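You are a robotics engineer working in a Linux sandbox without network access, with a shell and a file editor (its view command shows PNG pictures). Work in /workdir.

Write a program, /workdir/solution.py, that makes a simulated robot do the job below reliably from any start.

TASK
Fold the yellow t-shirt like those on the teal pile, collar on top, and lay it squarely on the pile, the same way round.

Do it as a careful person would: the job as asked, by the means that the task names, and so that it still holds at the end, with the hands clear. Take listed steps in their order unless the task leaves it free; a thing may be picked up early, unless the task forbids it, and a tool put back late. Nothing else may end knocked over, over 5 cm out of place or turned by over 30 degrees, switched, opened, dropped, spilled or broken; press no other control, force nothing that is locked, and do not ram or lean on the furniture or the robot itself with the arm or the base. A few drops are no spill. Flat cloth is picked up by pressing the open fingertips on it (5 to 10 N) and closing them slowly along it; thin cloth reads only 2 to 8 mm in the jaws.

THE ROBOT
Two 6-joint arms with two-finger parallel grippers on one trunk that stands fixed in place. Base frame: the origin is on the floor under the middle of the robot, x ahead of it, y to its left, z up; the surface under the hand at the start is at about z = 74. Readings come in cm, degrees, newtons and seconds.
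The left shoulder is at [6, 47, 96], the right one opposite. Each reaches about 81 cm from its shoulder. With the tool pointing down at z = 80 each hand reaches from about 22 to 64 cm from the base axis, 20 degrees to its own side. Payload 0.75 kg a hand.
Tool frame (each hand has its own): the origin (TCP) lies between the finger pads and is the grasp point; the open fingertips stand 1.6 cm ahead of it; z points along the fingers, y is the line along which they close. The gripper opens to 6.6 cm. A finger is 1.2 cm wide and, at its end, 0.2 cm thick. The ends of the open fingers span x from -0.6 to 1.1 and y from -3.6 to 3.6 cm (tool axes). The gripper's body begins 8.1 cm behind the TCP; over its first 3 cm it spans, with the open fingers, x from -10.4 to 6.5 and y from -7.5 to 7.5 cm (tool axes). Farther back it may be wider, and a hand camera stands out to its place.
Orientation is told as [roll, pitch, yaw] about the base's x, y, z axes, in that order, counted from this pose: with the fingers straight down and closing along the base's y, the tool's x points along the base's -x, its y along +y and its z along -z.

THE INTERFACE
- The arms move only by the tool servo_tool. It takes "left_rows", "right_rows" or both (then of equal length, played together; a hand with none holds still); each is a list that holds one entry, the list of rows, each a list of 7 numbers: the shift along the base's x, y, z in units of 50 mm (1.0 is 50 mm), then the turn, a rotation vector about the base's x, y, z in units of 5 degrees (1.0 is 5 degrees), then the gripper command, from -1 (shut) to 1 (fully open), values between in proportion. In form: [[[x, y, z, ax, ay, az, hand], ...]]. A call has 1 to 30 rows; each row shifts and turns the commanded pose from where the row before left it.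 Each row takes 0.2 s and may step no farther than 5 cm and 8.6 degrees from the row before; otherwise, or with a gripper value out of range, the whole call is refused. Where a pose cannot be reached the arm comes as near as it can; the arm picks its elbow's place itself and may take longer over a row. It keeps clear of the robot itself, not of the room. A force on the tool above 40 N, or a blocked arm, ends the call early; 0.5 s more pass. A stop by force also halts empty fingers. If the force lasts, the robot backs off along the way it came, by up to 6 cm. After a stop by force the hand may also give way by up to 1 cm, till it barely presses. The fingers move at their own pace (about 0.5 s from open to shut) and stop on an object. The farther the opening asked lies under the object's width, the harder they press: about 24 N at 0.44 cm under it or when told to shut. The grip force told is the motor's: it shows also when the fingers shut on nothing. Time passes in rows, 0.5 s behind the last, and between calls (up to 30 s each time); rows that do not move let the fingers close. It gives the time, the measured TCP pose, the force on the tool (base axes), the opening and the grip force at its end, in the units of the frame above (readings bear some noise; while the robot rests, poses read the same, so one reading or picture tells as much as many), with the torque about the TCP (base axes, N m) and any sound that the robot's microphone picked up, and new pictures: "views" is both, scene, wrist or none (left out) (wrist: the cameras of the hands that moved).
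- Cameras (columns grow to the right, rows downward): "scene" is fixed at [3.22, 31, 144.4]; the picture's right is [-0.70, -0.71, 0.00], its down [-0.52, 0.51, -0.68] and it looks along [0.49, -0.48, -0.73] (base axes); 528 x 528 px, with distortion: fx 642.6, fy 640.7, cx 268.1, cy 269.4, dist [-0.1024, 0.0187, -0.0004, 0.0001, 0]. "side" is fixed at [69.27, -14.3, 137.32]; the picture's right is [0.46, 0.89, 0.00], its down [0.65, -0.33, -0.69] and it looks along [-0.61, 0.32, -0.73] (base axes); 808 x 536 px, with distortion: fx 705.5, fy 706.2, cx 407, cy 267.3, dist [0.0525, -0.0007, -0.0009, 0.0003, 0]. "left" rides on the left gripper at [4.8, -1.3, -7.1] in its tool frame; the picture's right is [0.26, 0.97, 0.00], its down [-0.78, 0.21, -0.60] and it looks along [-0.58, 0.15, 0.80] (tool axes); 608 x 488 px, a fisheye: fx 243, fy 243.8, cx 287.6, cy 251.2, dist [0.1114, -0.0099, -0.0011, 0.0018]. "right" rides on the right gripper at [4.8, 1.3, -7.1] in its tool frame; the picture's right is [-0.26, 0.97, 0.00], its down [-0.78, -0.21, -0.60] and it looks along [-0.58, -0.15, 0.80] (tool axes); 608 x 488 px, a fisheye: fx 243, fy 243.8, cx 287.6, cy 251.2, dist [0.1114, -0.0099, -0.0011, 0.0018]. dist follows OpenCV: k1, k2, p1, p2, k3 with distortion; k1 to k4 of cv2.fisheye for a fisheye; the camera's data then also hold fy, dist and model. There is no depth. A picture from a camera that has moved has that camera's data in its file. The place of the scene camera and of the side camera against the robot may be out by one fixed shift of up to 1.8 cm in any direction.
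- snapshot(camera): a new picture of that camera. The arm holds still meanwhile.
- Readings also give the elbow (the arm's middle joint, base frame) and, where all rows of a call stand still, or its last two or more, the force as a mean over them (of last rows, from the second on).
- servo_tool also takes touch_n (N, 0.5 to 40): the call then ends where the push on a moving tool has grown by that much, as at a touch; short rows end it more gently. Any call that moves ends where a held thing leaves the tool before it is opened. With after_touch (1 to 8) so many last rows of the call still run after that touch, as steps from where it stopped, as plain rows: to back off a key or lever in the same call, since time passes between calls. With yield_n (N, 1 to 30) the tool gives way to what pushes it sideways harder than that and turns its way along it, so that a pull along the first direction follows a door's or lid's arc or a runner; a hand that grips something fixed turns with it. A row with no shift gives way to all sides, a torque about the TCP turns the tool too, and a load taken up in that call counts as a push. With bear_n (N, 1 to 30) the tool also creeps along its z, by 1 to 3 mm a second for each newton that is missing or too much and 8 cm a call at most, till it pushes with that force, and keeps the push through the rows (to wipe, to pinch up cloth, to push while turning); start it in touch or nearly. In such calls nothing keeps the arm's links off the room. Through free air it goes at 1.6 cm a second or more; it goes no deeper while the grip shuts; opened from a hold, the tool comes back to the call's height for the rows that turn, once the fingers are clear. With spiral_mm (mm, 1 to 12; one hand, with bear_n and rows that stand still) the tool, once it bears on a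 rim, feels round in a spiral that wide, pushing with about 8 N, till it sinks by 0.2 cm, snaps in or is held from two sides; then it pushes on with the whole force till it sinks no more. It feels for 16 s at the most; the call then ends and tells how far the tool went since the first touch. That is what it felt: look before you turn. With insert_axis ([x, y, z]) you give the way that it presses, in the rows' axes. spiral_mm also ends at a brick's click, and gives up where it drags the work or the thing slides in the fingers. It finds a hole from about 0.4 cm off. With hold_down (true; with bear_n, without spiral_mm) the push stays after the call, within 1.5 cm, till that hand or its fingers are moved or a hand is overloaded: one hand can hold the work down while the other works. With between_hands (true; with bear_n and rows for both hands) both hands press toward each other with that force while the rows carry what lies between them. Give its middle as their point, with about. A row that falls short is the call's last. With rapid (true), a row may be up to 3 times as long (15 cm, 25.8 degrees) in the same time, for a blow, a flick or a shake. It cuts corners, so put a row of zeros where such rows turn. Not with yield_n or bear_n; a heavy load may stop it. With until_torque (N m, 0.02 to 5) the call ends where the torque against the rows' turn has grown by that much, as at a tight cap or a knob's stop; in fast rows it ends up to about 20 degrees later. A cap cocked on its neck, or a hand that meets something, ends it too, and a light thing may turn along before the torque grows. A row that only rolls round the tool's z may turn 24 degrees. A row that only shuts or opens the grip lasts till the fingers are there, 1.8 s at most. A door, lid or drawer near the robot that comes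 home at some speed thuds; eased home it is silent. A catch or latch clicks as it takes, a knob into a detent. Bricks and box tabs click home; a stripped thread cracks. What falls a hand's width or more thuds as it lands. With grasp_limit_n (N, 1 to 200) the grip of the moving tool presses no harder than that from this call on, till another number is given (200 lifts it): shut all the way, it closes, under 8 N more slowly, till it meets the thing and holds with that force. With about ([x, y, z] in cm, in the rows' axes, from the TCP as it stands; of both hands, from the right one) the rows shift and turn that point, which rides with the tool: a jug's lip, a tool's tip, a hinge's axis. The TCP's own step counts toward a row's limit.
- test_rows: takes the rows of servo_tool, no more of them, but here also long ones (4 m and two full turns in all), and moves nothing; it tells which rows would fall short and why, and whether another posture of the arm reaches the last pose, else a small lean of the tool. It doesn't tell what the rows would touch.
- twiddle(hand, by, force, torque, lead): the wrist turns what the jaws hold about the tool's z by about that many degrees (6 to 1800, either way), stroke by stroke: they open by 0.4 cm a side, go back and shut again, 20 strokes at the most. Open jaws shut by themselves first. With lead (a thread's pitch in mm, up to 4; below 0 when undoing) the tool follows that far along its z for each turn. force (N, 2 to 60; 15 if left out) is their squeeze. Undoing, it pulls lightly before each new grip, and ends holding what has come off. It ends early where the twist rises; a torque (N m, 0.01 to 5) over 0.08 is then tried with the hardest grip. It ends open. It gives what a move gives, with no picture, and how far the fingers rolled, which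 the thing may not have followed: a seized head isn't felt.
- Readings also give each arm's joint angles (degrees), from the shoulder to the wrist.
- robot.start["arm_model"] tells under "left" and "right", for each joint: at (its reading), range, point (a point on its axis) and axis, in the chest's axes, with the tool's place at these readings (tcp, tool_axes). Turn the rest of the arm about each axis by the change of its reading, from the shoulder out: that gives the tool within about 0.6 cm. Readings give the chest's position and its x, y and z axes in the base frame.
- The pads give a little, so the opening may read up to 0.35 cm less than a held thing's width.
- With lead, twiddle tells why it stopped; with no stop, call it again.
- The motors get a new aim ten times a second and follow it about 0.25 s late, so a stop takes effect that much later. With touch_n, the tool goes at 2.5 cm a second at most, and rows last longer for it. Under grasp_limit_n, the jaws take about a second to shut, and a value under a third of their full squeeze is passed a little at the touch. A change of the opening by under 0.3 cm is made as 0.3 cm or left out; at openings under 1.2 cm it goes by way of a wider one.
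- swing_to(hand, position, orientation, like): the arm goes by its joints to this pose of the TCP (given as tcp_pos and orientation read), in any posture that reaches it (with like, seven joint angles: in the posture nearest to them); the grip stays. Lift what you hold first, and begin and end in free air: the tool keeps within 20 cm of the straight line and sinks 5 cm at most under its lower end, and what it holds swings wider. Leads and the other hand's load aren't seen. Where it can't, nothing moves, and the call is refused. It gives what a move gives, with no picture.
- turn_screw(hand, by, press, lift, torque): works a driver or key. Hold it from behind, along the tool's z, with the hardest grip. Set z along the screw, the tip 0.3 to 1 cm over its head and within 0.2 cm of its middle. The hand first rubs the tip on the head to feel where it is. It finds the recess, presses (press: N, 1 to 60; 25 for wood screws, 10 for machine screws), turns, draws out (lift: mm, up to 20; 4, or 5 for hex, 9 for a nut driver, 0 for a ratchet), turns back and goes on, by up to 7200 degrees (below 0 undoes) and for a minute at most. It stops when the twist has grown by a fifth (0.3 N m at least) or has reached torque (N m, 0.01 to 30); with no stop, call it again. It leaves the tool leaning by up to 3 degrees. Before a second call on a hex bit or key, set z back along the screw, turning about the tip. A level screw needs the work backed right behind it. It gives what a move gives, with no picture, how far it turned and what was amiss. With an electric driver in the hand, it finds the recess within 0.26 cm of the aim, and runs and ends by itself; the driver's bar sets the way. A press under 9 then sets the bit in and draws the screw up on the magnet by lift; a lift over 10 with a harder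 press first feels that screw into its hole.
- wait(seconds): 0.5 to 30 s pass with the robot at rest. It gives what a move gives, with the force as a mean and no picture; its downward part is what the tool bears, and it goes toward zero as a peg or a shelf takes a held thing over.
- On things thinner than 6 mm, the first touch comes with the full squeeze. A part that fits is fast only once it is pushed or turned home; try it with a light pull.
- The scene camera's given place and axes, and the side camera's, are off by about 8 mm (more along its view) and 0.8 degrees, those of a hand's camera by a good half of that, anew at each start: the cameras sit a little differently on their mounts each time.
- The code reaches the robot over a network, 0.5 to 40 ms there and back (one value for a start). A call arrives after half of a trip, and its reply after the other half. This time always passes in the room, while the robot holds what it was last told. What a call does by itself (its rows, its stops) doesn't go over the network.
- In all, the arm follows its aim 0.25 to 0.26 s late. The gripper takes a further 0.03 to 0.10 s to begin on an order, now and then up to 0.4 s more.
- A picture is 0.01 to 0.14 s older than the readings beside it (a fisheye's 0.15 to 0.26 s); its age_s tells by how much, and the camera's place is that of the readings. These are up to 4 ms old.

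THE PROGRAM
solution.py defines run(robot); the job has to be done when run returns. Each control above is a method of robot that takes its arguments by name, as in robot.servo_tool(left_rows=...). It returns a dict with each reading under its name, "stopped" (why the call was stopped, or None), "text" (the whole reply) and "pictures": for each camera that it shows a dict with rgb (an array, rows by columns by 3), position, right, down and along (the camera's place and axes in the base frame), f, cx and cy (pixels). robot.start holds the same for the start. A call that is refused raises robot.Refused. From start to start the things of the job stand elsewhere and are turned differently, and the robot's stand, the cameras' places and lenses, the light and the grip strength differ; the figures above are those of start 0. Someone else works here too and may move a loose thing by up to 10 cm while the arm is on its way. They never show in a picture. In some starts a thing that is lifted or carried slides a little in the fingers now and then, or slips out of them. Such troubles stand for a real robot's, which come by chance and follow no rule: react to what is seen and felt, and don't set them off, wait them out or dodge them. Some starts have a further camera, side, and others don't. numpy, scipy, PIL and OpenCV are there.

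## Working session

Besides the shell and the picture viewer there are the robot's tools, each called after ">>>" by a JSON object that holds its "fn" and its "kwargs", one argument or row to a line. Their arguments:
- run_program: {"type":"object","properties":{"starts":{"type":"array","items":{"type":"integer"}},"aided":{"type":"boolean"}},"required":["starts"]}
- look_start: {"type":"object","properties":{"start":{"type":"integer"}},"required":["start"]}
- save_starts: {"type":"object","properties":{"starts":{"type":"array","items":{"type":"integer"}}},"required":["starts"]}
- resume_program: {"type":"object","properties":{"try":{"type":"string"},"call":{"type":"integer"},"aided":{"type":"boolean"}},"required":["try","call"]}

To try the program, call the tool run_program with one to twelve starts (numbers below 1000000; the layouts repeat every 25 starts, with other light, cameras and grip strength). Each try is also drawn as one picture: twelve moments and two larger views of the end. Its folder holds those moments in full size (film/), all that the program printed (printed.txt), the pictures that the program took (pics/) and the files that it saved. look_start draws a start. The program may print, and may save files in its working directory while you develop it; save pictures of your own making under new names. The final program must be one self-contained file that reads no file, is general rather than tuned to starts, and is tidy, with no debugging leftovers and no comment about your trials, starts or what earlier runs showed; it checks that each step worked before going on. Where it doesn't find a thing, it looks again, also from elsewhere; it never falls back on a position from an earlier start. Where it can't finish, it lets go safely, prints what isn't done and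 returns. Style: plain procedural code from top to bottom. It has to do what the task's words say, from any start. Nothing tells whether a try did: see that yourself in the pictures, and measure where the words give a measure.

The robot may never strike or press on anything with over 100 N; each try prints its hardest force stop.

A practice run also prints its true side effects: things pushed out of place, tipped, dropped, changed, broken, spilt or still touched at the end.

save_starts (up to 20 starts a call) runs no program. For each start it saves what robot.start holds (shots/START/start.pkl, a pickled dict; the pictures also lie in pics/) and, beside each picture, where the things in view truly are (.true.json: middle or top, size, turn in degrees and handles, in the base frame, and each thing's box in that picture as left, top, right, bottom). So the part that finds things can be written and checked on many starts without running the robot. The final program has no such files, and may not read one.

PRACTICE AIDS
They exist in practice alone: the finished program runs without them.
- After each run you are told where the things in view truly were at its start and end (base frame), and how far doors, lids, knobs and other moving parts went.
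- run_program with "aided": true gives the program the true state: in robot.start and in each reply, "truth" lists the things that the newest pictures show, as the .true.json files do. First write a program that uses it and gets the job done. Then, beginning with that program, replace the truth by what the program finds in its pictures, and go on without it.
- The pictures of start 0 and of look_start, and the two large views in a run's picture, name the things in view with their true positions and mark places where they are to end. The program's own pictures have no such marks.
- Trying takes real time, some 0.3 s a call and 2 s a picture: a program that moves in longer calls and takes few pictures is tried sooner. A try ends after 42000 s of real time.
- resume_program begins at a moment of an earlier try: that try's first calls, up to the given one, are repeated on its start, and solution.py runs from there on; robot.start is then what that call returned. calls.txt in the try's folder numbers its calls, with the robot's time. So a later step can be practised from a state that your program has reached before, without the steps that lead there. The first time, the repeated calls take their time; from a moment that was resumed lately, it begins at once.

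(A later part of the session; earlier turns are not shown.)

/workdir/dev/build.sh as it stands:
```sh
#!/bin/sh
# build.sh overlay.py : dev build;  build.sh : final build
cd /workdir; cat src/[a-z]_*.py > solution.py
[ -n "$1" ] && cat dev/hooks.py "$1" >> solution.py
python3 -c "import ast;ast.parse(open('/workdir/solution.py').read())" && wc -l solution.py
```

```bash
cd /workdir; md5sum solution.py; ls runs/079_start907; sed -n '130,262p' runs/079_start907/calls.txt | cut -c1-260
```

```text
0b50870e0776785e4a24e7f1508b7a74  solution.py
calls.txt
film
film.png
pics
printed.txt
solution.py
130 171.7 s servo_tool
131 174.8 s servo_tool
132 174.8 s snapshot
133 177.6 s servo_tool
134 177.6 s snapshot
135 180.0 s servo_tool
136 180.0 s snapshot
137 189.8 s servo_tool
138 190.7 s servo_tool
139 190.7 s snapshot
140 192.2 s servo_tool
141 194.9 s servo_tool
142 198.4 s servo_tool
143 200.7 s servo_tool
144 201.6 s servo_tool
145 202.3 s servo_tool
146 204.8 s servo_tool
147 204.9 s snapshot
148 207.6 s servo_tool
149 207.6 s snapshot
150 210.0 s servo_tool
151 210.0 s snapshot
152 220.9 s servo_tool
153 223.6 s servo_tool
154 227.7 s servo_tool
155 230.1 s servo_tool
156 231.0 s servo_tool
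157 231.8 s servo_tool
158 235.9 s servo_tool
159 235.9 s snapshot
160 238.7 s servo_tool
161 238.7 s snapshot
162 241.1 s servo_tool
163 241.1 s snapshot
164 245.3 s servo_tool
165 248.5 s servo_tool
166 248.5 s snapshot
167 248.5 s snapshot
168 249.9 s servo_tool
169 250.8 s servo_tool
170 252.3 s servo_tool
171 254.2 s servo_tool
172 255.2 s servo_tool
173 259.4 s servo_tool
174 260.1 s servo_tool
175 262.0 s servo_tool
176 267.5 s servo_tool
177 269.0 s servo_tool
178 269.1 s snapshot
179 269.1 s snapshot
180 271.3 s servo_tool
181 271.3 s snapshot
182 271.3 s snapshot
183 273.6 s servo_tool
184 276.5 s servo_tool
185 276.5 s snapshot
186 276.6 s snapshot
187 278.2 s servo_tool
188 278.2 s snapshot
189 278.2 s snapshot
190 281.7 s servo_tool
191 285.3 s servo_tool
192 285.3 s snapshot
193 285.3 s snapshot
194 286.7 s servo_tool
195 287.7 s servo_tool
196 289.5 s servo_tool
197 290.4 s servo_tool
198 291.7 s servo_tool
199 293.2 s servo_tool
200 294.9 s servo_tool
201 294.9 s snapshot
202 296.4 s servo_tool
203 297.3 s servo_tool
204 298.9 s servo_tool
205 300.0 s servo_tool
206 300.7 s servo_tool
207 302.0 s servo_tool
208 303.9 s servo_tool
209 303.9 s snapshot
210 305.3 s servo_tool
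211 306.2 s servo_tool
212 307.8 s servo_tool
213 308.7 s servo_tool
214 309.9 s servo_tool
215 311.6 s servo_tool
216 313.5 s servo_tool
217 313.5 s snapshot
218 314.9 s servo_tool
219 315.8 s servo_tool
220 317.4 s servo_tool
221 318.3 s servo_tool
222 319.5 s servo_tool
223 320.9 s servo_tool
224 322.6 s servo_tool
225 322.6 s snapshot
226 324.2 s servo_tool
227 325.1 s servo_tool
228 326.6 s servo_tool
229 327.6 s servo_tool
230 328.4 s servo_tool
231 329.3 s servo_tool
232 331.3 s servo_tool
233 332.0 s servo_tool
234 334.3 s servo_tool
235 335.4 s servo_tool
236 337.5 s servo_tool
237 341.6 s servo_tool
238 345.9 s servo_tool
239 348.5 s servo_tool
240 352.1 s servo_tool
241 354.6 s servo_tool
242 355.5 s servo_tool
243 356.2 s servo_tool
244 359.3 s servo_tool
245 359.3 s snapshot
246 362.1 s servo_tool
247 362.1 s snapshot
248 364.5 s servo_tool
249 364.5 s snapshot
250 371.0 s servo_tool
251 373.7 s servo_tool
252 376.1 s servo_tool
253 378.4 s servo_tool
254 379.5 s servo_tool
255 380.2 s servo_tool
256 382.1 s servo_tool
257 382.1 s snapshot
258 384.9 s servo_tool
259 384.9 s snapshot
260 387.3 s servo_tool
261 387.3 s snapshot
262 391.6 s servo_tool
```

View /workdir/runs/079_start907/film.png

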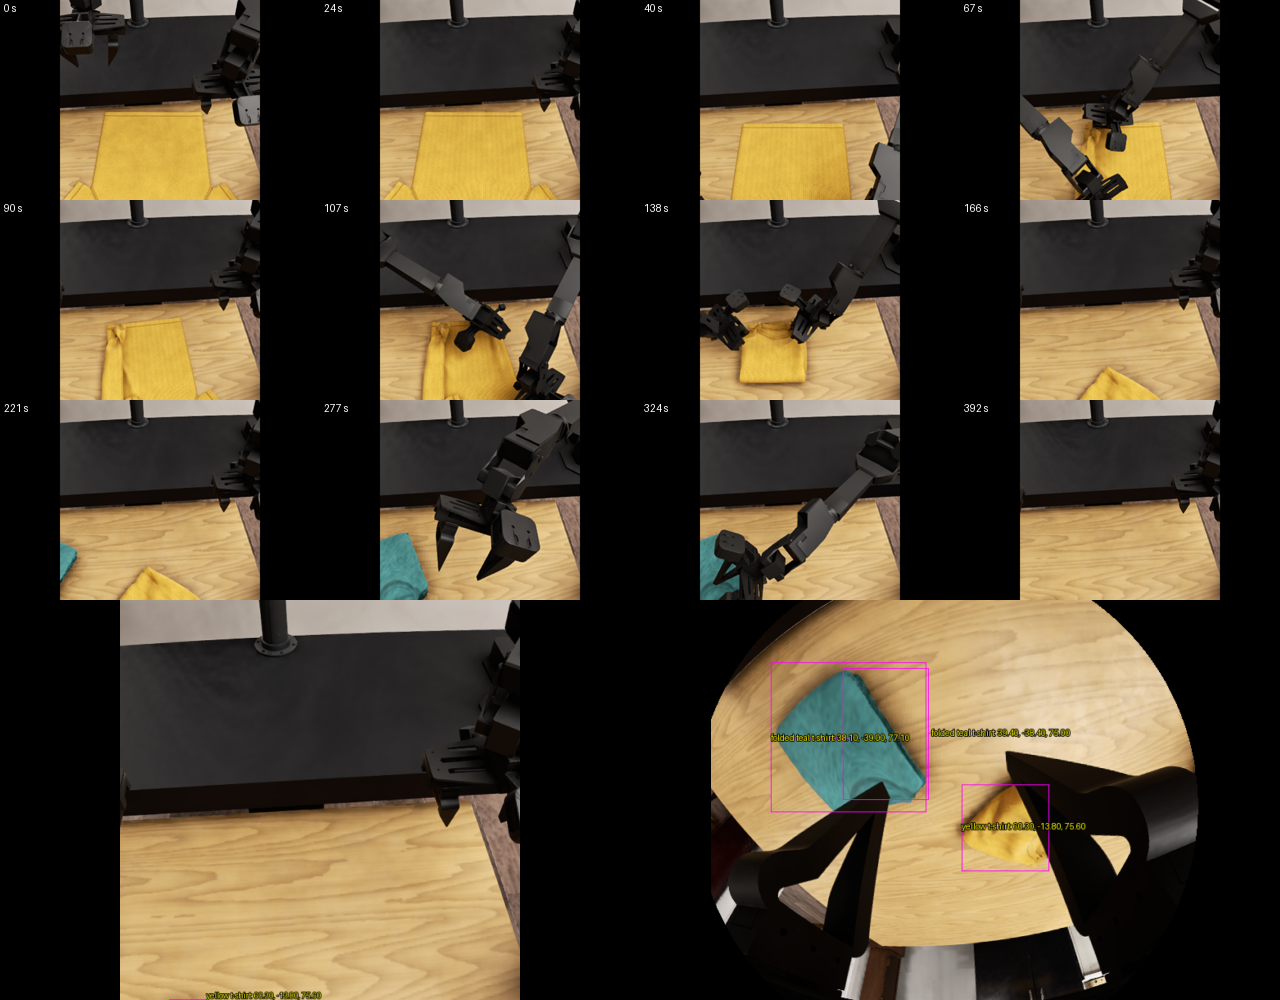

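>>> {"fn": "save_starts", "kwargs": {
  "starts": [900,902,903,905,907,910,911,912,914,920,921,923]
}}

```text
shots/900: start.pkl, pics/000_scene.true.json, pics/000_right.true.json, pics/000_left.true.json, pics/000_side.true.json
shots/902: start.pkl, pics/000_scene.true.json, pics/000_right.true.json, pics/000_left.true.json, pics/000_side.true.json
shots/903: start.pkl, pics/000_scene.true.json, pics/000_right.true.json, pics/000_left.true.json, pics/000_side.true.json
shots/905: start.pkl, pics/000_scene.true.json, pics/000_right.true.json, pics/000_left.true.json, pics/000_side.true.json
shots/907: start.pkl, pics/000_scene.true.json, pics/000_right.true.json, pics/000_left.true.json, pics/000_side.true.json
shots/910: start.pkl, pics/000_scene.true.json, pics/000_right.true.json, pics/000_left.true.json, pics/000_side.true.json
shots/911: start.pkl, pics/000_scene.true.json, pics/000_right.true.json, pics/000_left.true.json, pics/000_side.true.json
shots/912: start.pkl, pics/000_scene.true.json, pics/000_right.true.json, pics/000_left.true.json, pics/000_side.true.json
shots/914: start.pkl, pics/000_scene.true.json, pics/000_right.true.json, pics/000_left.true.json, pics/000_side.true.json
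shots/920: start.pkl, pics/000_scene.true.json, pics/000_right.true.json, pics/000_left.true.json, pics/000_side.true.json
shots/921: start.pkl, pics/000_scene.true.json, pics/000_right.true.json, pics/000_left.true.json, pics/000_side.true.json
shots/923: start.pkl, pics/000_scene.true.json, pics/000_right.true.json, pics/000_left.true.json, pics/000_side.true.json
```

```bash
cd /workdir && ls runs/079_start907/pics | grep png | tr '\n' ' '; ls runs/079_start907/film; cat dev/replay.py; cat dev/show.py; cat dev/hooks.py; ls dev
```

```text
000_left.png 000_right.png 000_scene.png 000_side.png 002_left.png 003_right.png 005_left.png 006_right.png 009_left.png 010_right.png 012_left.png 013_right.png 016_left.png 017_right.png 019_left.png 020_right.png 024_right.png 026_right.png 029_right.png 033_left.png 034_right.png 036_left.png 037_right.png 049_left.png 050_right.png 053_left.png 054_right.png 058_right.png 059_left.png 073_left.png 074_right.png 076_left.png 077_right.png 090_left.png 091_right.png 093_left.png 094_right.png 098_left.png 099_right.png 113_left.png 114_right.png 117_left.png 118_right.png 120_left.png 121_right.png 135_left.png 136_right.png 138_left.png 139_right.png 150_left.png 151_right.png 153_left.png 154_right.png 158_right.png 160_right.png 162_right.png 166_right.png 175_right.png 177_right.png 179_right.png 189_right.png 191_right.png 193_right.png 197_left.png 198_right.png 210_left.png 211_right.png 213_left.png 214_right.png 218_left.png 219_right.png 221_left.png 222_right.png 225_left.png 226_right.png 235_left.png 243_left.png 252_left.png 260_left.png 282_right.png 285_right.png 287_right.png 296_right.png 298_right.png 300_right.png 00_0s.png
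01_24s.png
02_40s.png
03_67s.png
04_90s.png
05_107s.png
06_138s.png
07_166s.png
08_221s.png
09_277s.png
10_324s.png
11_392s.png
"""replay.py RUN starts...: calibrated top views of a clean run (needs save_starts for those starts)."""
import sys, os, glob, json, pickle
from PIL import Image
exec(''.join(open(f).read() for f in sorted(glob.glob('/workdir/src/*.py'))))
H = open('/workdir/dev/hooks.py').read(); exec(H[H.index('def top_view'):H.index('import json')])
np.set_printoptions(precision=1, suppress=True, linewidth=200)
def load(run, s):
    d = f'/workdir/runs/{run}_start{s}'; start = pickle.load(open(f'/workdir/shots/{s}/start.pkl', 'rb'))
    rig = {'now': start, **{h: make_arm(start, h) for h in HANDS}}; mount = {}; views = []; J = {h: read_joints(start, h) for h in HANDS}
    for h in HANDS:
        p = start['pictures'][h]; tcp, tool = read_pose(start, h)
        mount[h] = (np.array(p['position']) - tcp) @ tool, np.array([p['right'], p['down'], p['along']]) @ tool
    for f in sorted(glob.glob(d + '/pics/*.json')):
        n, h = os.path.basename(f)[:-5].split('_')
        if int(n) == 0 or h not in HANDS: continue
        p = json.load(open(f)); p['rgb'] = np.array(Image.open(f[:-4] + 'png').convert('RGB'))
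        T = Rotation.from_matrix(np.array([p['right'], p['down'], p['along']]).T @ mount[h][1]).as_matrix(); P = np.array(p['position']) - T @ mount[h][0]
        j = read_joints(start, h)
        for _ in range(80):
            tcp, tool, axes, motion = chain(rig[h], j); miss = np.r_[P - tcp, 20 * np.radians(turn_between(tool, T))]
            if np.abs(miss).max() < 0.002: break
            S = np.r_[motion.T, 20 * axes.T]; st = np.degrees(np.linalg.solve(S.T @ S + 0.5 * np.eye(6), S.T @ miss)); j = j + st * min(1, 10 / np.abs(st).max())
        r = {h + '_tcp_pos': P, h + '_orientation': Rotation.from_matrix(T @ DOWN).as_euler('xyz', degrees=True), h + '_joint angles': np.insert(j, 2, 0)}
        v = make_view(rig, h, p, r); v['n'] = int(n); v['tip'] = P + TIP * T[:, 2]; views.append(v)
    c = d + '/calib.pkl'
    if not os.path.exists(c):
        sv = views[:12]; out = calibrate(rig, sv, rough_frame(patch_of(rig, sv, 'yellow', CLOTH), shirt_outline(HALF_SHIRT), range(-180, 180, 5)))
        pickle.dump((out, {h: rig[h]['flaws'] for h in HANDS}), open(c, 'wb'))
    out, fl = pickle.load(open(c, 'rb'))
    for h in HANDS: rig[h]['flaws'] = fl[h]
    groups, i, V = [], 0, views[12:]
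    while i < len(V):
        hs = ''.join(v['hand'][0] if v['tip'][2] > 93.5 else '.' for v in V[i:i + 4])
        k = 4 if hs == 'lrlr' else 3 if hs[:3] == 'rrr' else 1
        groups.append(V[i:i + k]); i += k
    return d, rig, out, views, groups
def upright(rig, g, frame, z, name, w=28, l=28, polys=()):
    c = np.round(frame[:2]); R = max(w, l) * .72
    im = top_view(rig, g, '/tmp/tv%d' % os.getpid(), z=z, xr=(c[0] - R, c[0] + R), yr=(c[1] - R, c[1] + R), s=14, polys=polys)
    cen = np.array([R - (frame[1] - c[1]), R - (frame[0] - c[0])]) * 14; M = cv2.getRotationMatrix2D(tuple(cen), -frame[2], 1); M[:, 2] += np.array([w, l]) * 7 - cen
    cv2.imwrite(name, cv2.warpAffine(im, M, (w * 14, l * 14), flags=cv2.INTER_CUBIC))
if __name__ == '__main__':
    for s in sys.argv[2:]:
        d, rig, out, views, groups = load(sys.argv[1], s); pile = None; k = {}; line = []; guess = 180
        def name(t):
            k[t] = k.get(t, 0) + 1; return f'{d}/v_{t}{k[t]}.png'
        for g in groups:
            if len(g) == 1: line.append(f"{g[0]['n']}{g[0]['hand'][0]}"); continue
            if len(g) == 4:
                patch = patch_of(rig, g, 'yellow', CLOTH); area = len(patch) / 4
                if area > 600:
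                    t = 'flat' if area > 1450 else 'half' if area > 1000 else 'strip'; line.append(t)
                    upright(rig, g, np.array([45, patch[:, 1].mean(), 0]), CLOTH + .3, name(t), 28 if t == 'strip' else 56, 56)
                else:
                    p = locate_packet(rig, g, TABLE, {'frame': [0, 0, guess], 'size': np.array([22, 19.])}); guess = 50
                    upright(rig, g, p['frame'], TABLE + 1, name('packet')); line.append(f"packet{p['frame']}{p['size']}")
            else:
                patch = patch_of(rig, g, 'teal', PILE_EDGE)
                if patch is not None and len(patch) > 1300:
                    m, size, a = cv2.minAreaRect(patch.astype(np.float32)); a = (a + 90 * (size[0] < size[1]) + 90) % 180 - 90
                    pile = fit_box(*edge_points(rig, g, 'teal', PILE_EDGE), collar_shape, [*m, a], sorted(size, reverse=True)); line.append(f"pile{pile['frame'].round()}"); ang = pile['frame'][2]
                else:
                    p = locate_packet(rig, g, PILE_TOP, {'frame': [0, 0, ang], 'size': np.array([22, 19.])}); first = 'load' not in k
                    if first: ang = pickle.load(open('/workdir/dev/layouts.pkl', 'rb'))[int(s) % 25][1][2]
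                    upright(rig, g, pile['frame'] if first else p['frame'], PILE_TOP + 1, name('load'), 32, 32, [to_table(pile['frame'], rectangle([22.9, 18.9]))] if first else [])
                    line.append(f"load{p['frame'].round()}" + (f"{p['size']} rel{to_frame(pile['frame'], p['frame'][:2])}" if first else ''))
        print(s, round(out[2], 1), re.sub(r' +', ' ', ' '.join(line)).replace('. ', ' ').replace('.]', ']').replace('[ ', '['))
"""show.py RUN names(comma; glob, last match) starts... -> /tmp/m.png"""
import sys, cv2, glob, numpy as np
r, names, S = sys.argv[1], sys.argv[2].split(','), sys.argv[3:]; w = min(1800 // len(S), 440); rows = []
for n in names:
    ims = [cv2.imread(f[-1]) if f else None for f in (sorted(glob.glob(f'/workdir/runs/{r}_start{s}/v_{n}.png')) for s in S)]
    sh = next(i for i in ims if i is not None).shape; h = int(w * sh[0] / sh[1]); out = []
    for s, im in zip(S, ims):
        im = np.zeros((h, w, 3), np.uint8) if im is None else cv2.resize(im, (w, h), interpolation=cv2.INTER_AREA); cv2.putText(im, s, (3, h - 6), 0, .6, (0, 0, 255), 2); out.append(im)
    rows.append(np.hstack(out))
cv2.imwrite('/tmp/m.png', np.vstack(rows))


# ======== DEV HOOKS ========
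import os, time, pickle, glob, sys
np.set_printoptions(precision=2, suppress=True, linewidth=200)
T0 = time.time(); CALLS = [0]
def variant(): return int(os.getcwd().split('start')[-1].split('_')[0])
def log(*a):
    with open('log.txt', 'a') as f: print(*a, file=f)
class Spy:
    def __init__(s, robot): s.r = robot; s.start = robot.start; s.Refused = robot.Refused; s.truth = robot.start.get('truth')
    def __getattr__(s, n):
        f = getattr(s.r, n)
        def g(**k):
            CALLS[0] += 1; r = f(**k)
            if r.get('pictures') and r.get('truth'): s.truth = r['truth']
            return r
        return g
_play = play; _follow = follow
def tell(rig, hands, o=''):
    r = rig['now']
    for h in hands:
        pl = rig[h]['place']
        log(f"#{CALLS[0]} t={r['time']:.1f} real={time.time()-T0:.0f} {h[0]} {np.round(pl,1)} d={np.round(fingertips(rig,h)-pl[:3],1)} F={r[h+'_ft_force']} o={r[h+'_opening']} g={r[h+'_grip_force']} {o}")
def play(rig, rows, **o):
    n = _play(rig, rows, **o); r = rig['now']
    if o: tell(rig, rows, 'bear')
    odd = [l for l in r['text'].split('\n') if not l.startswith(('time', 'left_', 'right_', 'chest', 'truth')) and 'allow a turn' not in l]
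    if odd or r['stopped']: log('   TEXT', CALLS[0], n, r['stopped'], ' / '.join(odd)[:260])
    return n
def follow(rig, paths, pace, **o):
    n = _follow(rig, paths, pace, **o); tell(rig, paths); return n
def save(rig, name, **extra):
    pickle.dump(dict(rig={k: v for k, v in rig.items() if k != 'robot'}, call=CALLS[0], **extra), open(name + '.pkl', 'wb')); log('SAVED', name, 'call', CALLS[0])
def restore(robot, folder, name):
    d = pickle.load(open(f'/workdir/runs/{folder}/{name}.pkl', 'rb')); rig = d['rig']; rig['robot'] = Spy(robot); CALLS[0] = d['call']; return rig, d
def watch(rig, tag=''):
    r = rig['robot'].snapshot(camera='scene')
    for t in r.get('truth') or []:
        if 'yellow' in t['name']: log('  truth', tag, CALLS[0], {k: v for k, v in t.items() if k not in ('box', 'name', 'corners')})
    log('  teal', [(t['centre'][:2], (t['yaw'] + 180) % 180 - 90) for t in r.get('truth') or [] if 'teal' in t['name']])
def top_view(rig, views, name, z=CLOTH, xr=(12, 75), yr=(-62, 42), s=10, polys=()):
    xs = xr[1] - (np.arange(int((xr[1]-xr[0])*s))+.5)/s; ys = yr[1] - (np.arange(int((yr[1]-yr[0])*s))+.5)/s
    G = np.stack(np.meshgrid(xs, ys, [z], indexing='ij'), -1)[:, :, 0]; acc = np.zeros(G.shape); W = np.zeros(G.shape[:2]) + 1e-30
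    for v in views:
        px = pixels_of(rig, v, G); o = camera_pose(rig, v)[0]; d = np.linalg.norm(G - o, axis=2)
        ok = cv2.erode(cv2.morphologyEx((v['yellow'] | v['wood'] | v['teal']).astype(np.uint8), cv2.MORPH_CLOSE, np.ones((7, 7), np.uint8)), np.ones((5, 5), np.uint8))
        w = (cv2.remap(ok, px, None, cv2.INTER_NEAREST) + 1e-9) * ((o[2]-z) / d / d * 20) ** 12
        acc += w[..., None] * cv2.remap(np.ascontiguousarray(v['picture']['rgb']), px, None, cv2.INTER_CUBIC); W += w
    im = np.ascontiguousarray((acc / W[..., None]).clip(0, 255).astype(np.uint8)[..., ::-1])
    for x in range(int(np.ceil(xr[0]/10))*10, int(xr[1])+1, 10):
        for y in range(int(np.ceil(yr[0]/10))*10, int(yr[1])+1, 10): cv2.drawMarker(im, (int((yr[1]-y)*s), int((xr[1]-x)*s)), (255, 0, 0), 0, 7)
        cv2.putText(im, str(x), (2, int((xr[1]-x)*s)), 0, .45, (255, 0, 0), 1)
    for y in range(int(np.ceil(yr[0]/10))*10, int(yr[1])+1, 10): cv2.putText(im, str(y), (int((yr[1]-y)*s), 12), 0, .45, (255, 0, 0), 1)
    for P in polys: cv2.polylines(im, [np.round(np.c_[(yr[1]-P[:, 1])*s, (xr[1]-P[:, 0])*s]).astype(np.int32)], True, (0, 0, 255), 1)
    cv2.imwrite(name + '.png', im); return im
import json
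def runno(): return int(os.getcwd().split('/')[-1].split('_')[0])
def true_pile():
    for cam in ('scene', 'right', 'side'):
        try: t = json.load(open(f'/workdir/shots/{variant() % 25}/pics/000_{cam}.true.json'))['things']
        except FileNotFoundError: continue
        for a in t:
            if 'teal' in a['name'] and a['centre'][2] > 76: return np.array([*a['centre'][:2], (a['yaw'] + 180) % 180 - 90])
COUNT = {}
def nth(name):
    COUNT[name] = COUNT.get(name, 0) + 1; return f'{name}{COUNT[name]}'
_relocate = relocate; _pinch = pinch; _locate_packet = locate_packet; _locate_pile = locate_pile; _slide = slide_shirt
_locate_shirt = locate_shirt; _lies = lies_as_seen; _push = push_along; _survey = survey; _run = run
def locate_shirt(*a):
    r = _locate_shirt(*a); log('fit miss', round(r['miss'], 1), 'length', round(r['half'][6, 0], 1)); return r
def lies_as_seen(rig, views, colour, outline, height, leeway):
    points, grain = edge_points(rig, views, colour, height); near = grain < 0.22
    ok = _lies(rig, views, colour, outline, height, leeway); log('LIES', colour, ok, near.sum(), np.percentile(np.abs(beyond(outline, points[near])), [50, 60, 80]) if near.any() else ''); return ok
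_edge = edge_near
def edge_near(rig, views, point, outward, height):
    e = _edge(rig, views, point, outward, height); log('  edge', views[0]['hand'][0], round(bearing(outward)), round((e - point) @ outward, 1)); return e
def push_along(rig, stroke, pile):
    log('STROKE', stroke['frames'][0], stroke['frames'][-1], round(stroke['strain'], 2), stroke['tips'][0], round(stroke['headings'][0])); _push(rig, stroke, pile)
def relocate(rig, shirt):
    views = _relocate(rig, shirt); name = nth('top%d_' % len(shirt['folds']))
    top_view(rig, views, name, xr=(14, 70), yr=(-20, 18) if len(shirt['folds']) == 2 else (-34, 34), s=12, z=CLOTH + .2 * len(shirt['folds']), polys=[shirt['outline']])
    log('FIT', name, shirt['frame'], shirt['folds']); save(rig, name, shirt=shirt, views=views, pile=dict(PILE)); return views
def pinch(rig, places, points):
    _pinch(rig, places, points); log('HELD', {h: (rig['now'][h + '_opening'], np.round(points[h], 1).tolist()) for h in places})
def peek(rig, tag, hands=()):
    for cam in ('side', 'scene', *hands):
        try: im = rig['robot'].snapshot(camera=cam)['pictures'][cam]['rgb']
        except rig['robot'].Refused: continue
        cv2.imwrite(f'peek_{tag}_{cam}.jpg', np.ascontiguousarray(im[..., ::-1]))
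_let_go = let_go
def let_go(rig, pushes):
    if 'home' in PILEREF.get('p', {}): watch(rig, 'held')
    _let_go(rig, pushes)
PILEREF = {}
_fop = fold_onto_pile
def fold_onto_pile(rig, pile):
    PILEREF['p'] = pile; _fop(rig, pile)
def slide_shirt(rig, shirt, goal):
    log('SLIDE', shirt['frame'], goal); _slide(rig, shirt, goal)
PILE = {}
def locate_pile(rig, spot):
    p = _locate_pile(rig, spot); PILE.update(p); log('PILE', p, 'true', true_pile()); watch(rig); return p
def locate_packet(rig, views, level, guess):
    p = _locate_packet(rig, views, level, guess); name = nth('packet' if level == TABLE else 'end')
    if p is None: log('PACKET none'); return p
    c = np.round(p['frame'][:2]); first = name == 'end1'
    log('PACKET', name, p, *(['rel', to_frame(PILE['frame'], p['frame'][:2]), round(p['frame'][2] - PILE['frame'][2], 1)] if first else []))
    top_view(rig, views, name, xr=(c[0] - 18, c[0] + 18), yr=(c[1] - 18, c[1] + 18), s=12, z=level + PACKET_EDGE, polys=[to_table(PILE['frame'], rectangle([22.9, 18.9]))] if first else [to_table(p['frame'], rectangle(p['size']))])
    save(rig, name, views=views, packet=p, pile=dict(PILE), shirt=SHIRT); watch(rig, name); return p
SHIRT = {}
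def survey(rig):
    shirt, views = _survey(rig); SHIRT.update(shirt); log('calib', shirt['frame']); return SHIRT, views
V = {}
def run(robot):
    import builtins
    globals().update(V.get(variant(), {}))
    globals()['print'] = lambda *a, **k: builtins.print(*a, **k) if k else (builtins.print(*a), log('TROUBLE', *a))
    _run(Spy(robot))
_follow_pile = follow_pile
def follow_pile(rig, pile):
    old = pile['frame'].copy(); r = _follow_pile(rig, pile); PILE.update(frame=pile['frame']); log('FOLLOW', to_frame(old, pile['frame'][:2])); watch(rig, 'high'); return r
def from_clean(robot, run, s):
    d = f'/workdir/runs/{run}_start{s}'; start = pickle.load(open(f'/workdir/shots/{s}/start.pkl', 'rb')); out, fl = pickle.load(open(d + '/calib.pkl', 'rb'))
    rig = {'robot': Spy(robot), **{h: make_arm(start, h) for h in HANDS}}; rig['now'] = rig['robot'].wait(seconds=0.5)
    for h in HANDS:
        rig[h]['flaws'] = fl[h]; a = Rotation.from_matrix(read_pose(rig['now'], h)[1] @ DOWN).as_euler('ZYX', degrees=True)
        rig[h]['place'] = np.r_[fingertips(rig, h), a * [1, -1, 1], FULL_OPENING]
        for f in sorted(glob.glob(d + f'/pics/*_{h}.png'))[1:6]: colour_masks(cv2.imread(f)[..., ::-1], rig[h]['yellow limits'])
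    return rig, out
all_right.png
all_scene.png
all_side.png
build.sh
callof.py
camerr.pkl
common.py
e1.py
e10.py
e11.py
e12.py
e13.py
e14.py
e15.py
e16.py
e17.py
e18.py
e19.py
e2.py
e20.py
e21.py
e22.py
e23.py
e24.py
e25.py
e26.py
e27.py
e28.py
e29.py
e3.py
e30.py
e31.py
e32.py
e33.py
e4.py
e5.py
e6.py
e7.py
e8.py
e9.py
flaps.py
geo.py
hems.py
hemshow.py
hooks.py
kin.py
layouts.pkl
lib0.py
lint.py
mont.py
over.py
piles.pkl
rep.sh
replay.py
show.py
src_021
src_024
src_026
src_027
src_029
src_031
src_034
src_036
src_037
src_046
src_047
src_055
src_060
src_079
stages.py
strokes.pkl
t1.py
t10.py
t11.py
t12.py
t13.py
t14.py
t15.py
t16.py
t17.py
t18.py
t19.py
t2.py
t20.py
t21.py
t22.py
t23.py
t24.py
t25.py
t26.py
t27.py
t28.py
t29.py
t3.py
t4.py
t40.py
t5.py
t6.py
t7.py
t8.py
t9.py
truth.py
vis0.py
z.png
```

```bash
cd /workdir && (OMP_NUM_THREADS=1 python3 dev/replay.py 079 907 900 902 903 905 910 & OMP_NUM_THREADS=1 python3 dev/replay.py 079 911 912 914 920 921 923; wait); python3 - <<'E'
import cv2, numpy as np
d='/workdir/runs/079_start907/pics/'
names='197_left 198_right 210_left 211_right 213_left 214_right 221_left 222_right 225_left 226_right 235_left 260_left'.split()
ims=[]
for n in names:
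    im=cv2.resize(cv2.imread(d+n+'.png'),(456,366)); cv2.putText(im,n,(5,20),0,.7,(0,0,255),2); ims.append(im)
cv2.imwrite('/tmp/m.png',np.vstack([np.hstack(ims[i:i+4]) for i in (0,4,8)]))
E
```

```text
907 0.8 pile[38 -40 9] flat flat 58r 59l half half 98l 99r strip 120l 121r packet[33.8 -3.3 180 ][21 19.5] packet[53.3 2.8 50.3][21.4 19 ] pile[38 -40 10] 166r pile[40 -31 -25] pile[40 -22 20] 197l 198r packet[61.5 -12.7 46.5][21.2 19.4] packet[61.5 -12.6 45.1][21.1 18.6] 225l 226r 235l 243l 252l 260l pile[44 -39 5] pile[37 -40 9]
900 0.9 pile[38 -43 3] flat flat 58r 59l half half 99l 100r strip 121l 122r packet[34.2 -3.2 181.6][21.2 20.6] packet[53.1 3.3 46.6][21.2 19.1] pile[38 -43 3] 167r pile[40 -32 -20] pile[39 -23 28] 198l 199r 212l 213r load[39 -23 31][21.6 19.7] rel[-0.4 -0.4] load[43 -43 -4] load[37 -43 5]
902 0.8 pile[39 -40 -18] flat flat 58r 59l half half 98l 99r strip 120l 121r packet[35.3 -3.1 180 ][21.1 18.6] packet[54 2.8 53.7][21.2 18 ] pile[39 -41 -18] 165r pile[39 -23 31] 182l 183r 196l 197r load[38 -23 29][21.4 18.6] rel[-0.6 0.3] load[39 -40 -24]
903 0.9 pile[42 -37 -1] flat flat 58r 59l half half 98l 99r strip 120l 121r packet[34.6 -2.6 181.4][21.5 19.8] packet[53.4 3 50.4][21.3 19.5] pile[42 -37 -1] 166r pile[39 -22 32] 183l 184r 197l 198r load[38 -22 33][22.2 19.6] rel[-0.5 0.7] load[41 -36 -3]
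905 0.9 pile[38 -39 2] flat flat 58r 59l half half 98l 99r strip 120l 121r packet[34.9 -3.5 179 ][21 19.4] packet[53.6 2.8 52.7][21.1 19.8] pile[38 -39 2] 166r pile[39 -31 -19] pile[39 -22 25] 198l 199r 212l 213r load[38 -22 25][21.6 19.8] rel[-0.5 0.7] load[44 -38 8] load[37 -39 6]
910 0.9 pile[30 -40 3] flat flat flat 75l 76r half half 116r 117l strip 137l 138r packet[34.5 3.3 181.5][21.1 19.9] packet[53.5 3 51.7][20.8 19.5] pile[30 -40 3] 180r pile[33 -62 15] pile[38 -40 -34] pile[40 -22 30] 226l 227r 240l 241r load[39 -23 31][21.7 20 ] rel[-1.1 0.2] load[43 -40 3] load[31 -40 3]
911 0.9 pile[40 -29 -8] flat flat flat 74r 75l half half 115l 116r strip 137l 138r packet[34.8 -3.4 180.5][21.4 19 ] packet[53.1 2.9 50.4][20.8 18.7] pile[40 -29 -8] 181r pile[39 -22 28] 198l 199r 212l 213r load[38 -23 27][21.7 19 ] rel[-0.6 -0.6] load[39 -30 -8]
912 1.0 pile[49 -36 -14] flat flat 58r 59l half half 98l 99r strip 120l 121r packet[34.3 -3.1 177.6][21.4 19.5] packet[54 2.9 53.4][21.6 19.4] pile[49 -36 -14] 164r pile[50 -44 23] pile[39 -23 35] 197l 198r 211l 212r load[38 -23 36][22 19.7] rel[-0.7 0.4] load[42 -35 4] load[50 -35 -10]
914 0.9 pile[41 -46 18] flat flat flat 76l 77r half half 117r 118l strip 138l 139r packet[34.6 3.6 181.2][20.9 19.5] packet[53.4 2.7 54.5][20.4 19.5] pile[41 -46 18] 182r pile[40 -32 -8] pile[39 -23 31] 214l 215r 229l 230r load[38 -23 31][21.5 20.6] rel[-0.5 0.3] load[40 -33 -16] load[40 -46 18]
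920 0.8 pile[51 -39 22] flat flat 58r 59l half half 98l 99r strip 120l 121r packet[34.8 -3.6 180.4][21.2 20.1] packet[53.3 3.2 49.7][20.9 18.9] pile[51 -39 22] 166r pile[43 -29 51] pile[38 -23 33] 197l 198r 212l 213r load[38 -23 37][21.7 19.3] rel[-0.3 -0 ] load[45 -32 48] load[50 -40 24]
921 0.8 pile[36 -42 11] flat flat 58r 59l half half 99l 100r strip 121l 122r packet[34.5 -2.3 178.3][21.1 19.8] packet[53.5 2.5 48.9][21 19.3] pile[36 -42 12] 167r pile[39 -32 -32] pile[40 -21 23] 198l 199r 212l 213r load[40 -22 21][21.8 19.3] rel[-0 -0.1] load[45 -41 6] load[36 -42 9]
923 0.9 pile[41 -47 -13] flat flat 58r 59l half half 99l 100r strip 121l 122r packet[34.4 -3.5 178.6][20.9 18.7] packet[53.7 2.7 50 ][21.1 19 ] pile[41 -47 -14] 166r pile[39 -23 31] 183l 184r 197l 198r load[39 -23 31][21.5 20.1] rel[-0.3 -0.2] load[42 -35 -1] load[40 -47 -15]
```

View /tmp/m.png

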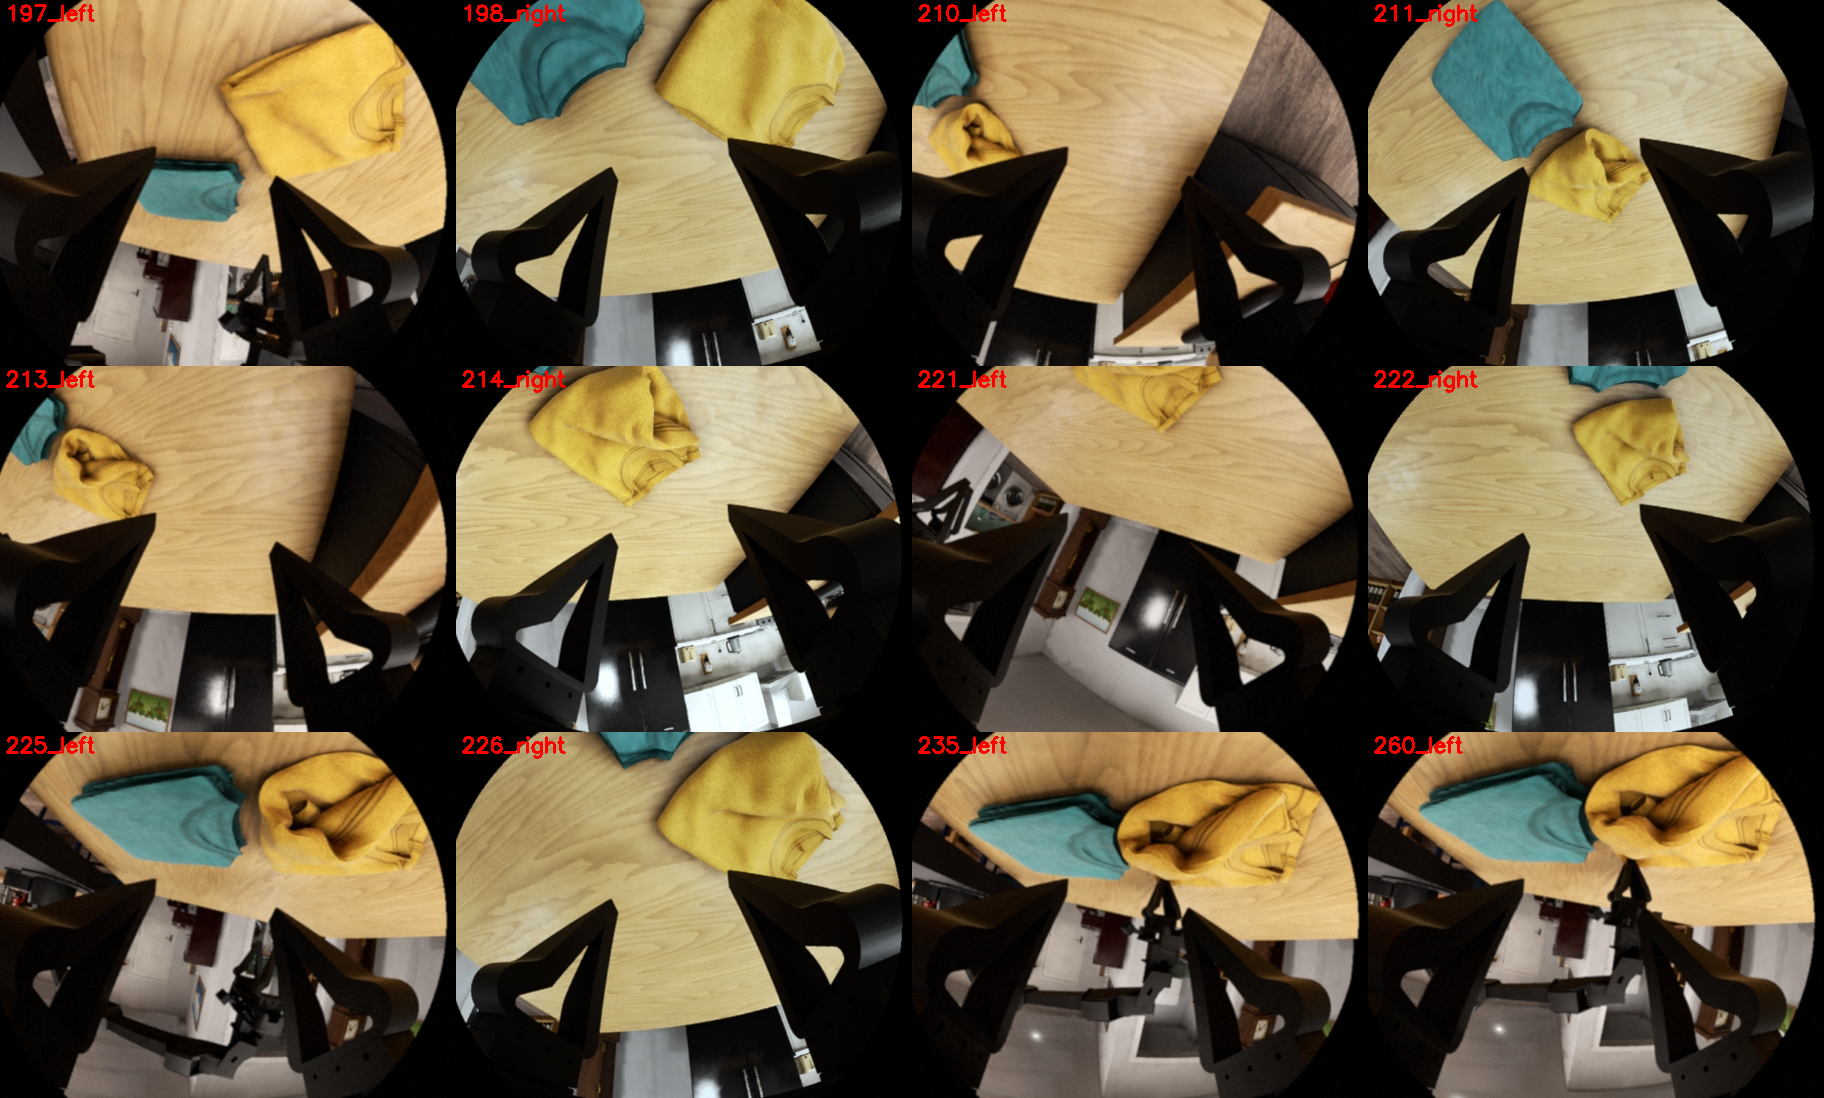

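```bash
cd /workdir && cp solution.py dev/solution_079.py && cat > dev/e34.py <<'E'
def run(robot):
    print(robot.start['text'][:1500]); print('stopped', robot.start.get('stopped'))
    for cam in ('side', 'scene', 'left', 'right'):
        cv2.imwrite(f'peek_{cam}.png', np.ascontiguousarray(robot.snapshot(camera=cam)['pictures'][cam]['rgb'][..., ::-1]))
E
dev/build.sh dev/e34.py
```

```text
1430 solution.py
```

>>> {"fn": "resume_program", "kwargs": {
  "try": "079_start907",
  "call": 173
}}

```text
start 907: the program ran to its end; ended at 259 s after 4 calls; force stops 0; side effects: tee pile was pushed out of place; child tee is still touched; picture: runs/081_start907/film.png
truly, at the start (base frame, cm): yellow t-shirt middle [42.9, 1.9, 74.2], its own corners (two of the hem, then the upper outer ends) [[18.5, -12.7, 74.2], [21.2, 20.4, 74.2], [56.4, 26.2, 74.3], [52.3, -24.1, 74.3]], the middle of its top edge [63.1, 0.3, 74.2], 100% lying open; folded teal t-shirt middle [38.7, -39.4, 77.1], turned -81.0 degrees; folded teal t-shirt middle [40.0, -39.5, 75.0], turned -84.0 degrees
truly, at the end (base frame, cm): yellow t-shirt middle [61.2, -12.3, 76.2], its own corners (two of the hem, then the upper outer ends) [[65.1, -2.4, 75.6], [71.3, -6.9, 75.4], [55.3, -12.7, 74.6], [64.2, -13.7, 75.7]], the middle of its top edge [67.0, -6.3, 74.6], 23% lying open; folded teal t-shirt middle [41.7, -21.1, 75.0], turned -71.0 degrees; folded teal t-shirt middle [40.6, -21.0, 77.1], turned -70.0 degrees
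time: 259.4
left_tcp_pos: [56.88, -9.15, 90.48]
left_orientation: [56.6, -24.5, -145.2]
left_ft_force: [-1.0, 0.7, -0.3]
left_wrist_torque: [-0.06, -0.01, 0.01]
left_opening: 0.0
left_grip_force: 15.0
left_joint angles: [41.5, 69.5, 0.0, 21.4, 40.6, 40.1, -110.2]
left_elbow: [28.59, 27.01, 100.88]
right_tcp_pos: [60.21, -22.25, 81.38]
right_orientation: [5.1, -0.2, -32.8]
right_ft_force: [2.4, 0.9, 0.8]
right_wrist_torque: [-0.1, 0.1, 0.07]
right_opening: 0.45
right_grip_force: 32.8
right_joint angles: [23.6, 57.9, 0.0, 42.8, 2.8, 74.9, 55.7]
right_elbow: [32.21, -35.49, 106.9]
left joints allow a turn about the tool's z of: [60.0, -280.0]
right joints allow a turn about the tool's z of: [120.0, -230.0]
chest position: [-0.01, 0.02, 95.99]
chest axes: [[1.0, 0.0, 0.0], [0.0, 1.0, 0.0], [0.0, 0.0, 1.0]]
stopped in row 14 (left hand): the held thing left the tool; the commanded pose is now the measured one
stopped stopped in row 14 (left hand): the held thing left the tool; the commanded pose is now the measured one
```

>>> {"fn": "resume_program", "kwargs": {
  "try": "079_start907",
  "call": 172
}}

```text
start 907: the program ran to its end; ended at 255 s after 4 calls; force stops 0; side effects: tee pile was pushed out of place; child tee is still touched; picture: runs/082_start907/film.png
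truly, at the start (base frame, cm): yellow t-shirt middle [42.9, 1.9, 74.2], its own corners (two of the hem, then the upper outer ends) [[18.5, -12.7, 74.2], [21.2, 20.4, 74.2], [56.4, 26.2, 74.3], [52.3, -24.1, 74.3]], the middle of its top edge [63.1, 0.3, 74.2], 100% lying open; folded teal t-shirt middle [38.7, -39.4, 77.1], turned -81.0 degrees; folded teal t-shirt middle [40.0, -39.5, 75.0], turned -84.0 degrees
truly, at the end (base frame, cm): yellow t-shirt middle [52.1, 2.4, 75.3], its own corners (two of the hem, then the upper outer ends) [[55.6, 13.3, 75.6], [63.2, 8.7, 75.5], [47.3, 1.4, 74.7], [56.2, 1.8, 75.8]], the middle of its top edge [58.7, 9.3, 75.0], 27% lying open; folded teal t-shirt middle [41.7, -21.1, 75.0], turned -71.0 degrees; folded teal t-shirt middle [40.6, -21.0, 77.1], turned -70.0 degrees
time: 255.2
left_tcp_pos: [42.4, 1.43, 77.5]
left_orientation: [6.2, -17.5, -86.2]
left_ft_force: [0.1, -0.3, -2.5]
left_wrist_torque: [-0.12, -0.04, 0.0]
left_opening: 0.72
left_grip_force: 5.4
left_joint angles: [49.6, 48.1, 0.0, 72.2, 7.8, 42.2, -40.7]
left_elbow: [23.09, 27.01, 111.58]
right_tcp_pos: [52.0, -7.67, 77.21]
right_orientation: [9.4, -1.6, 1.3]
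right_ft_force: [6.2, 4.4, -2.0]
right_wrist_torque: [0.05, -0.15, -0.01]
right_opening: 0.68
right_grip_force: 3.5
right_joint angles: [38.3, 61.5, 0.0, 44.3, 7.2, 67.4, 34.5]
right_elbow: [28.91, -28.89, 105.1]
left joints allow a turn about the tool's z of: [130.0, -210.0]
right joints allow a turn about the tool's z of: [140.0, -210.0]
chest position: [-0.01, 0.02, 95.99]
chest axes: [[1.0, 0.0, 0.0], [0.0, 1.0, 0.0], [0.0, 0.0, 1.0]]
stopped None
```

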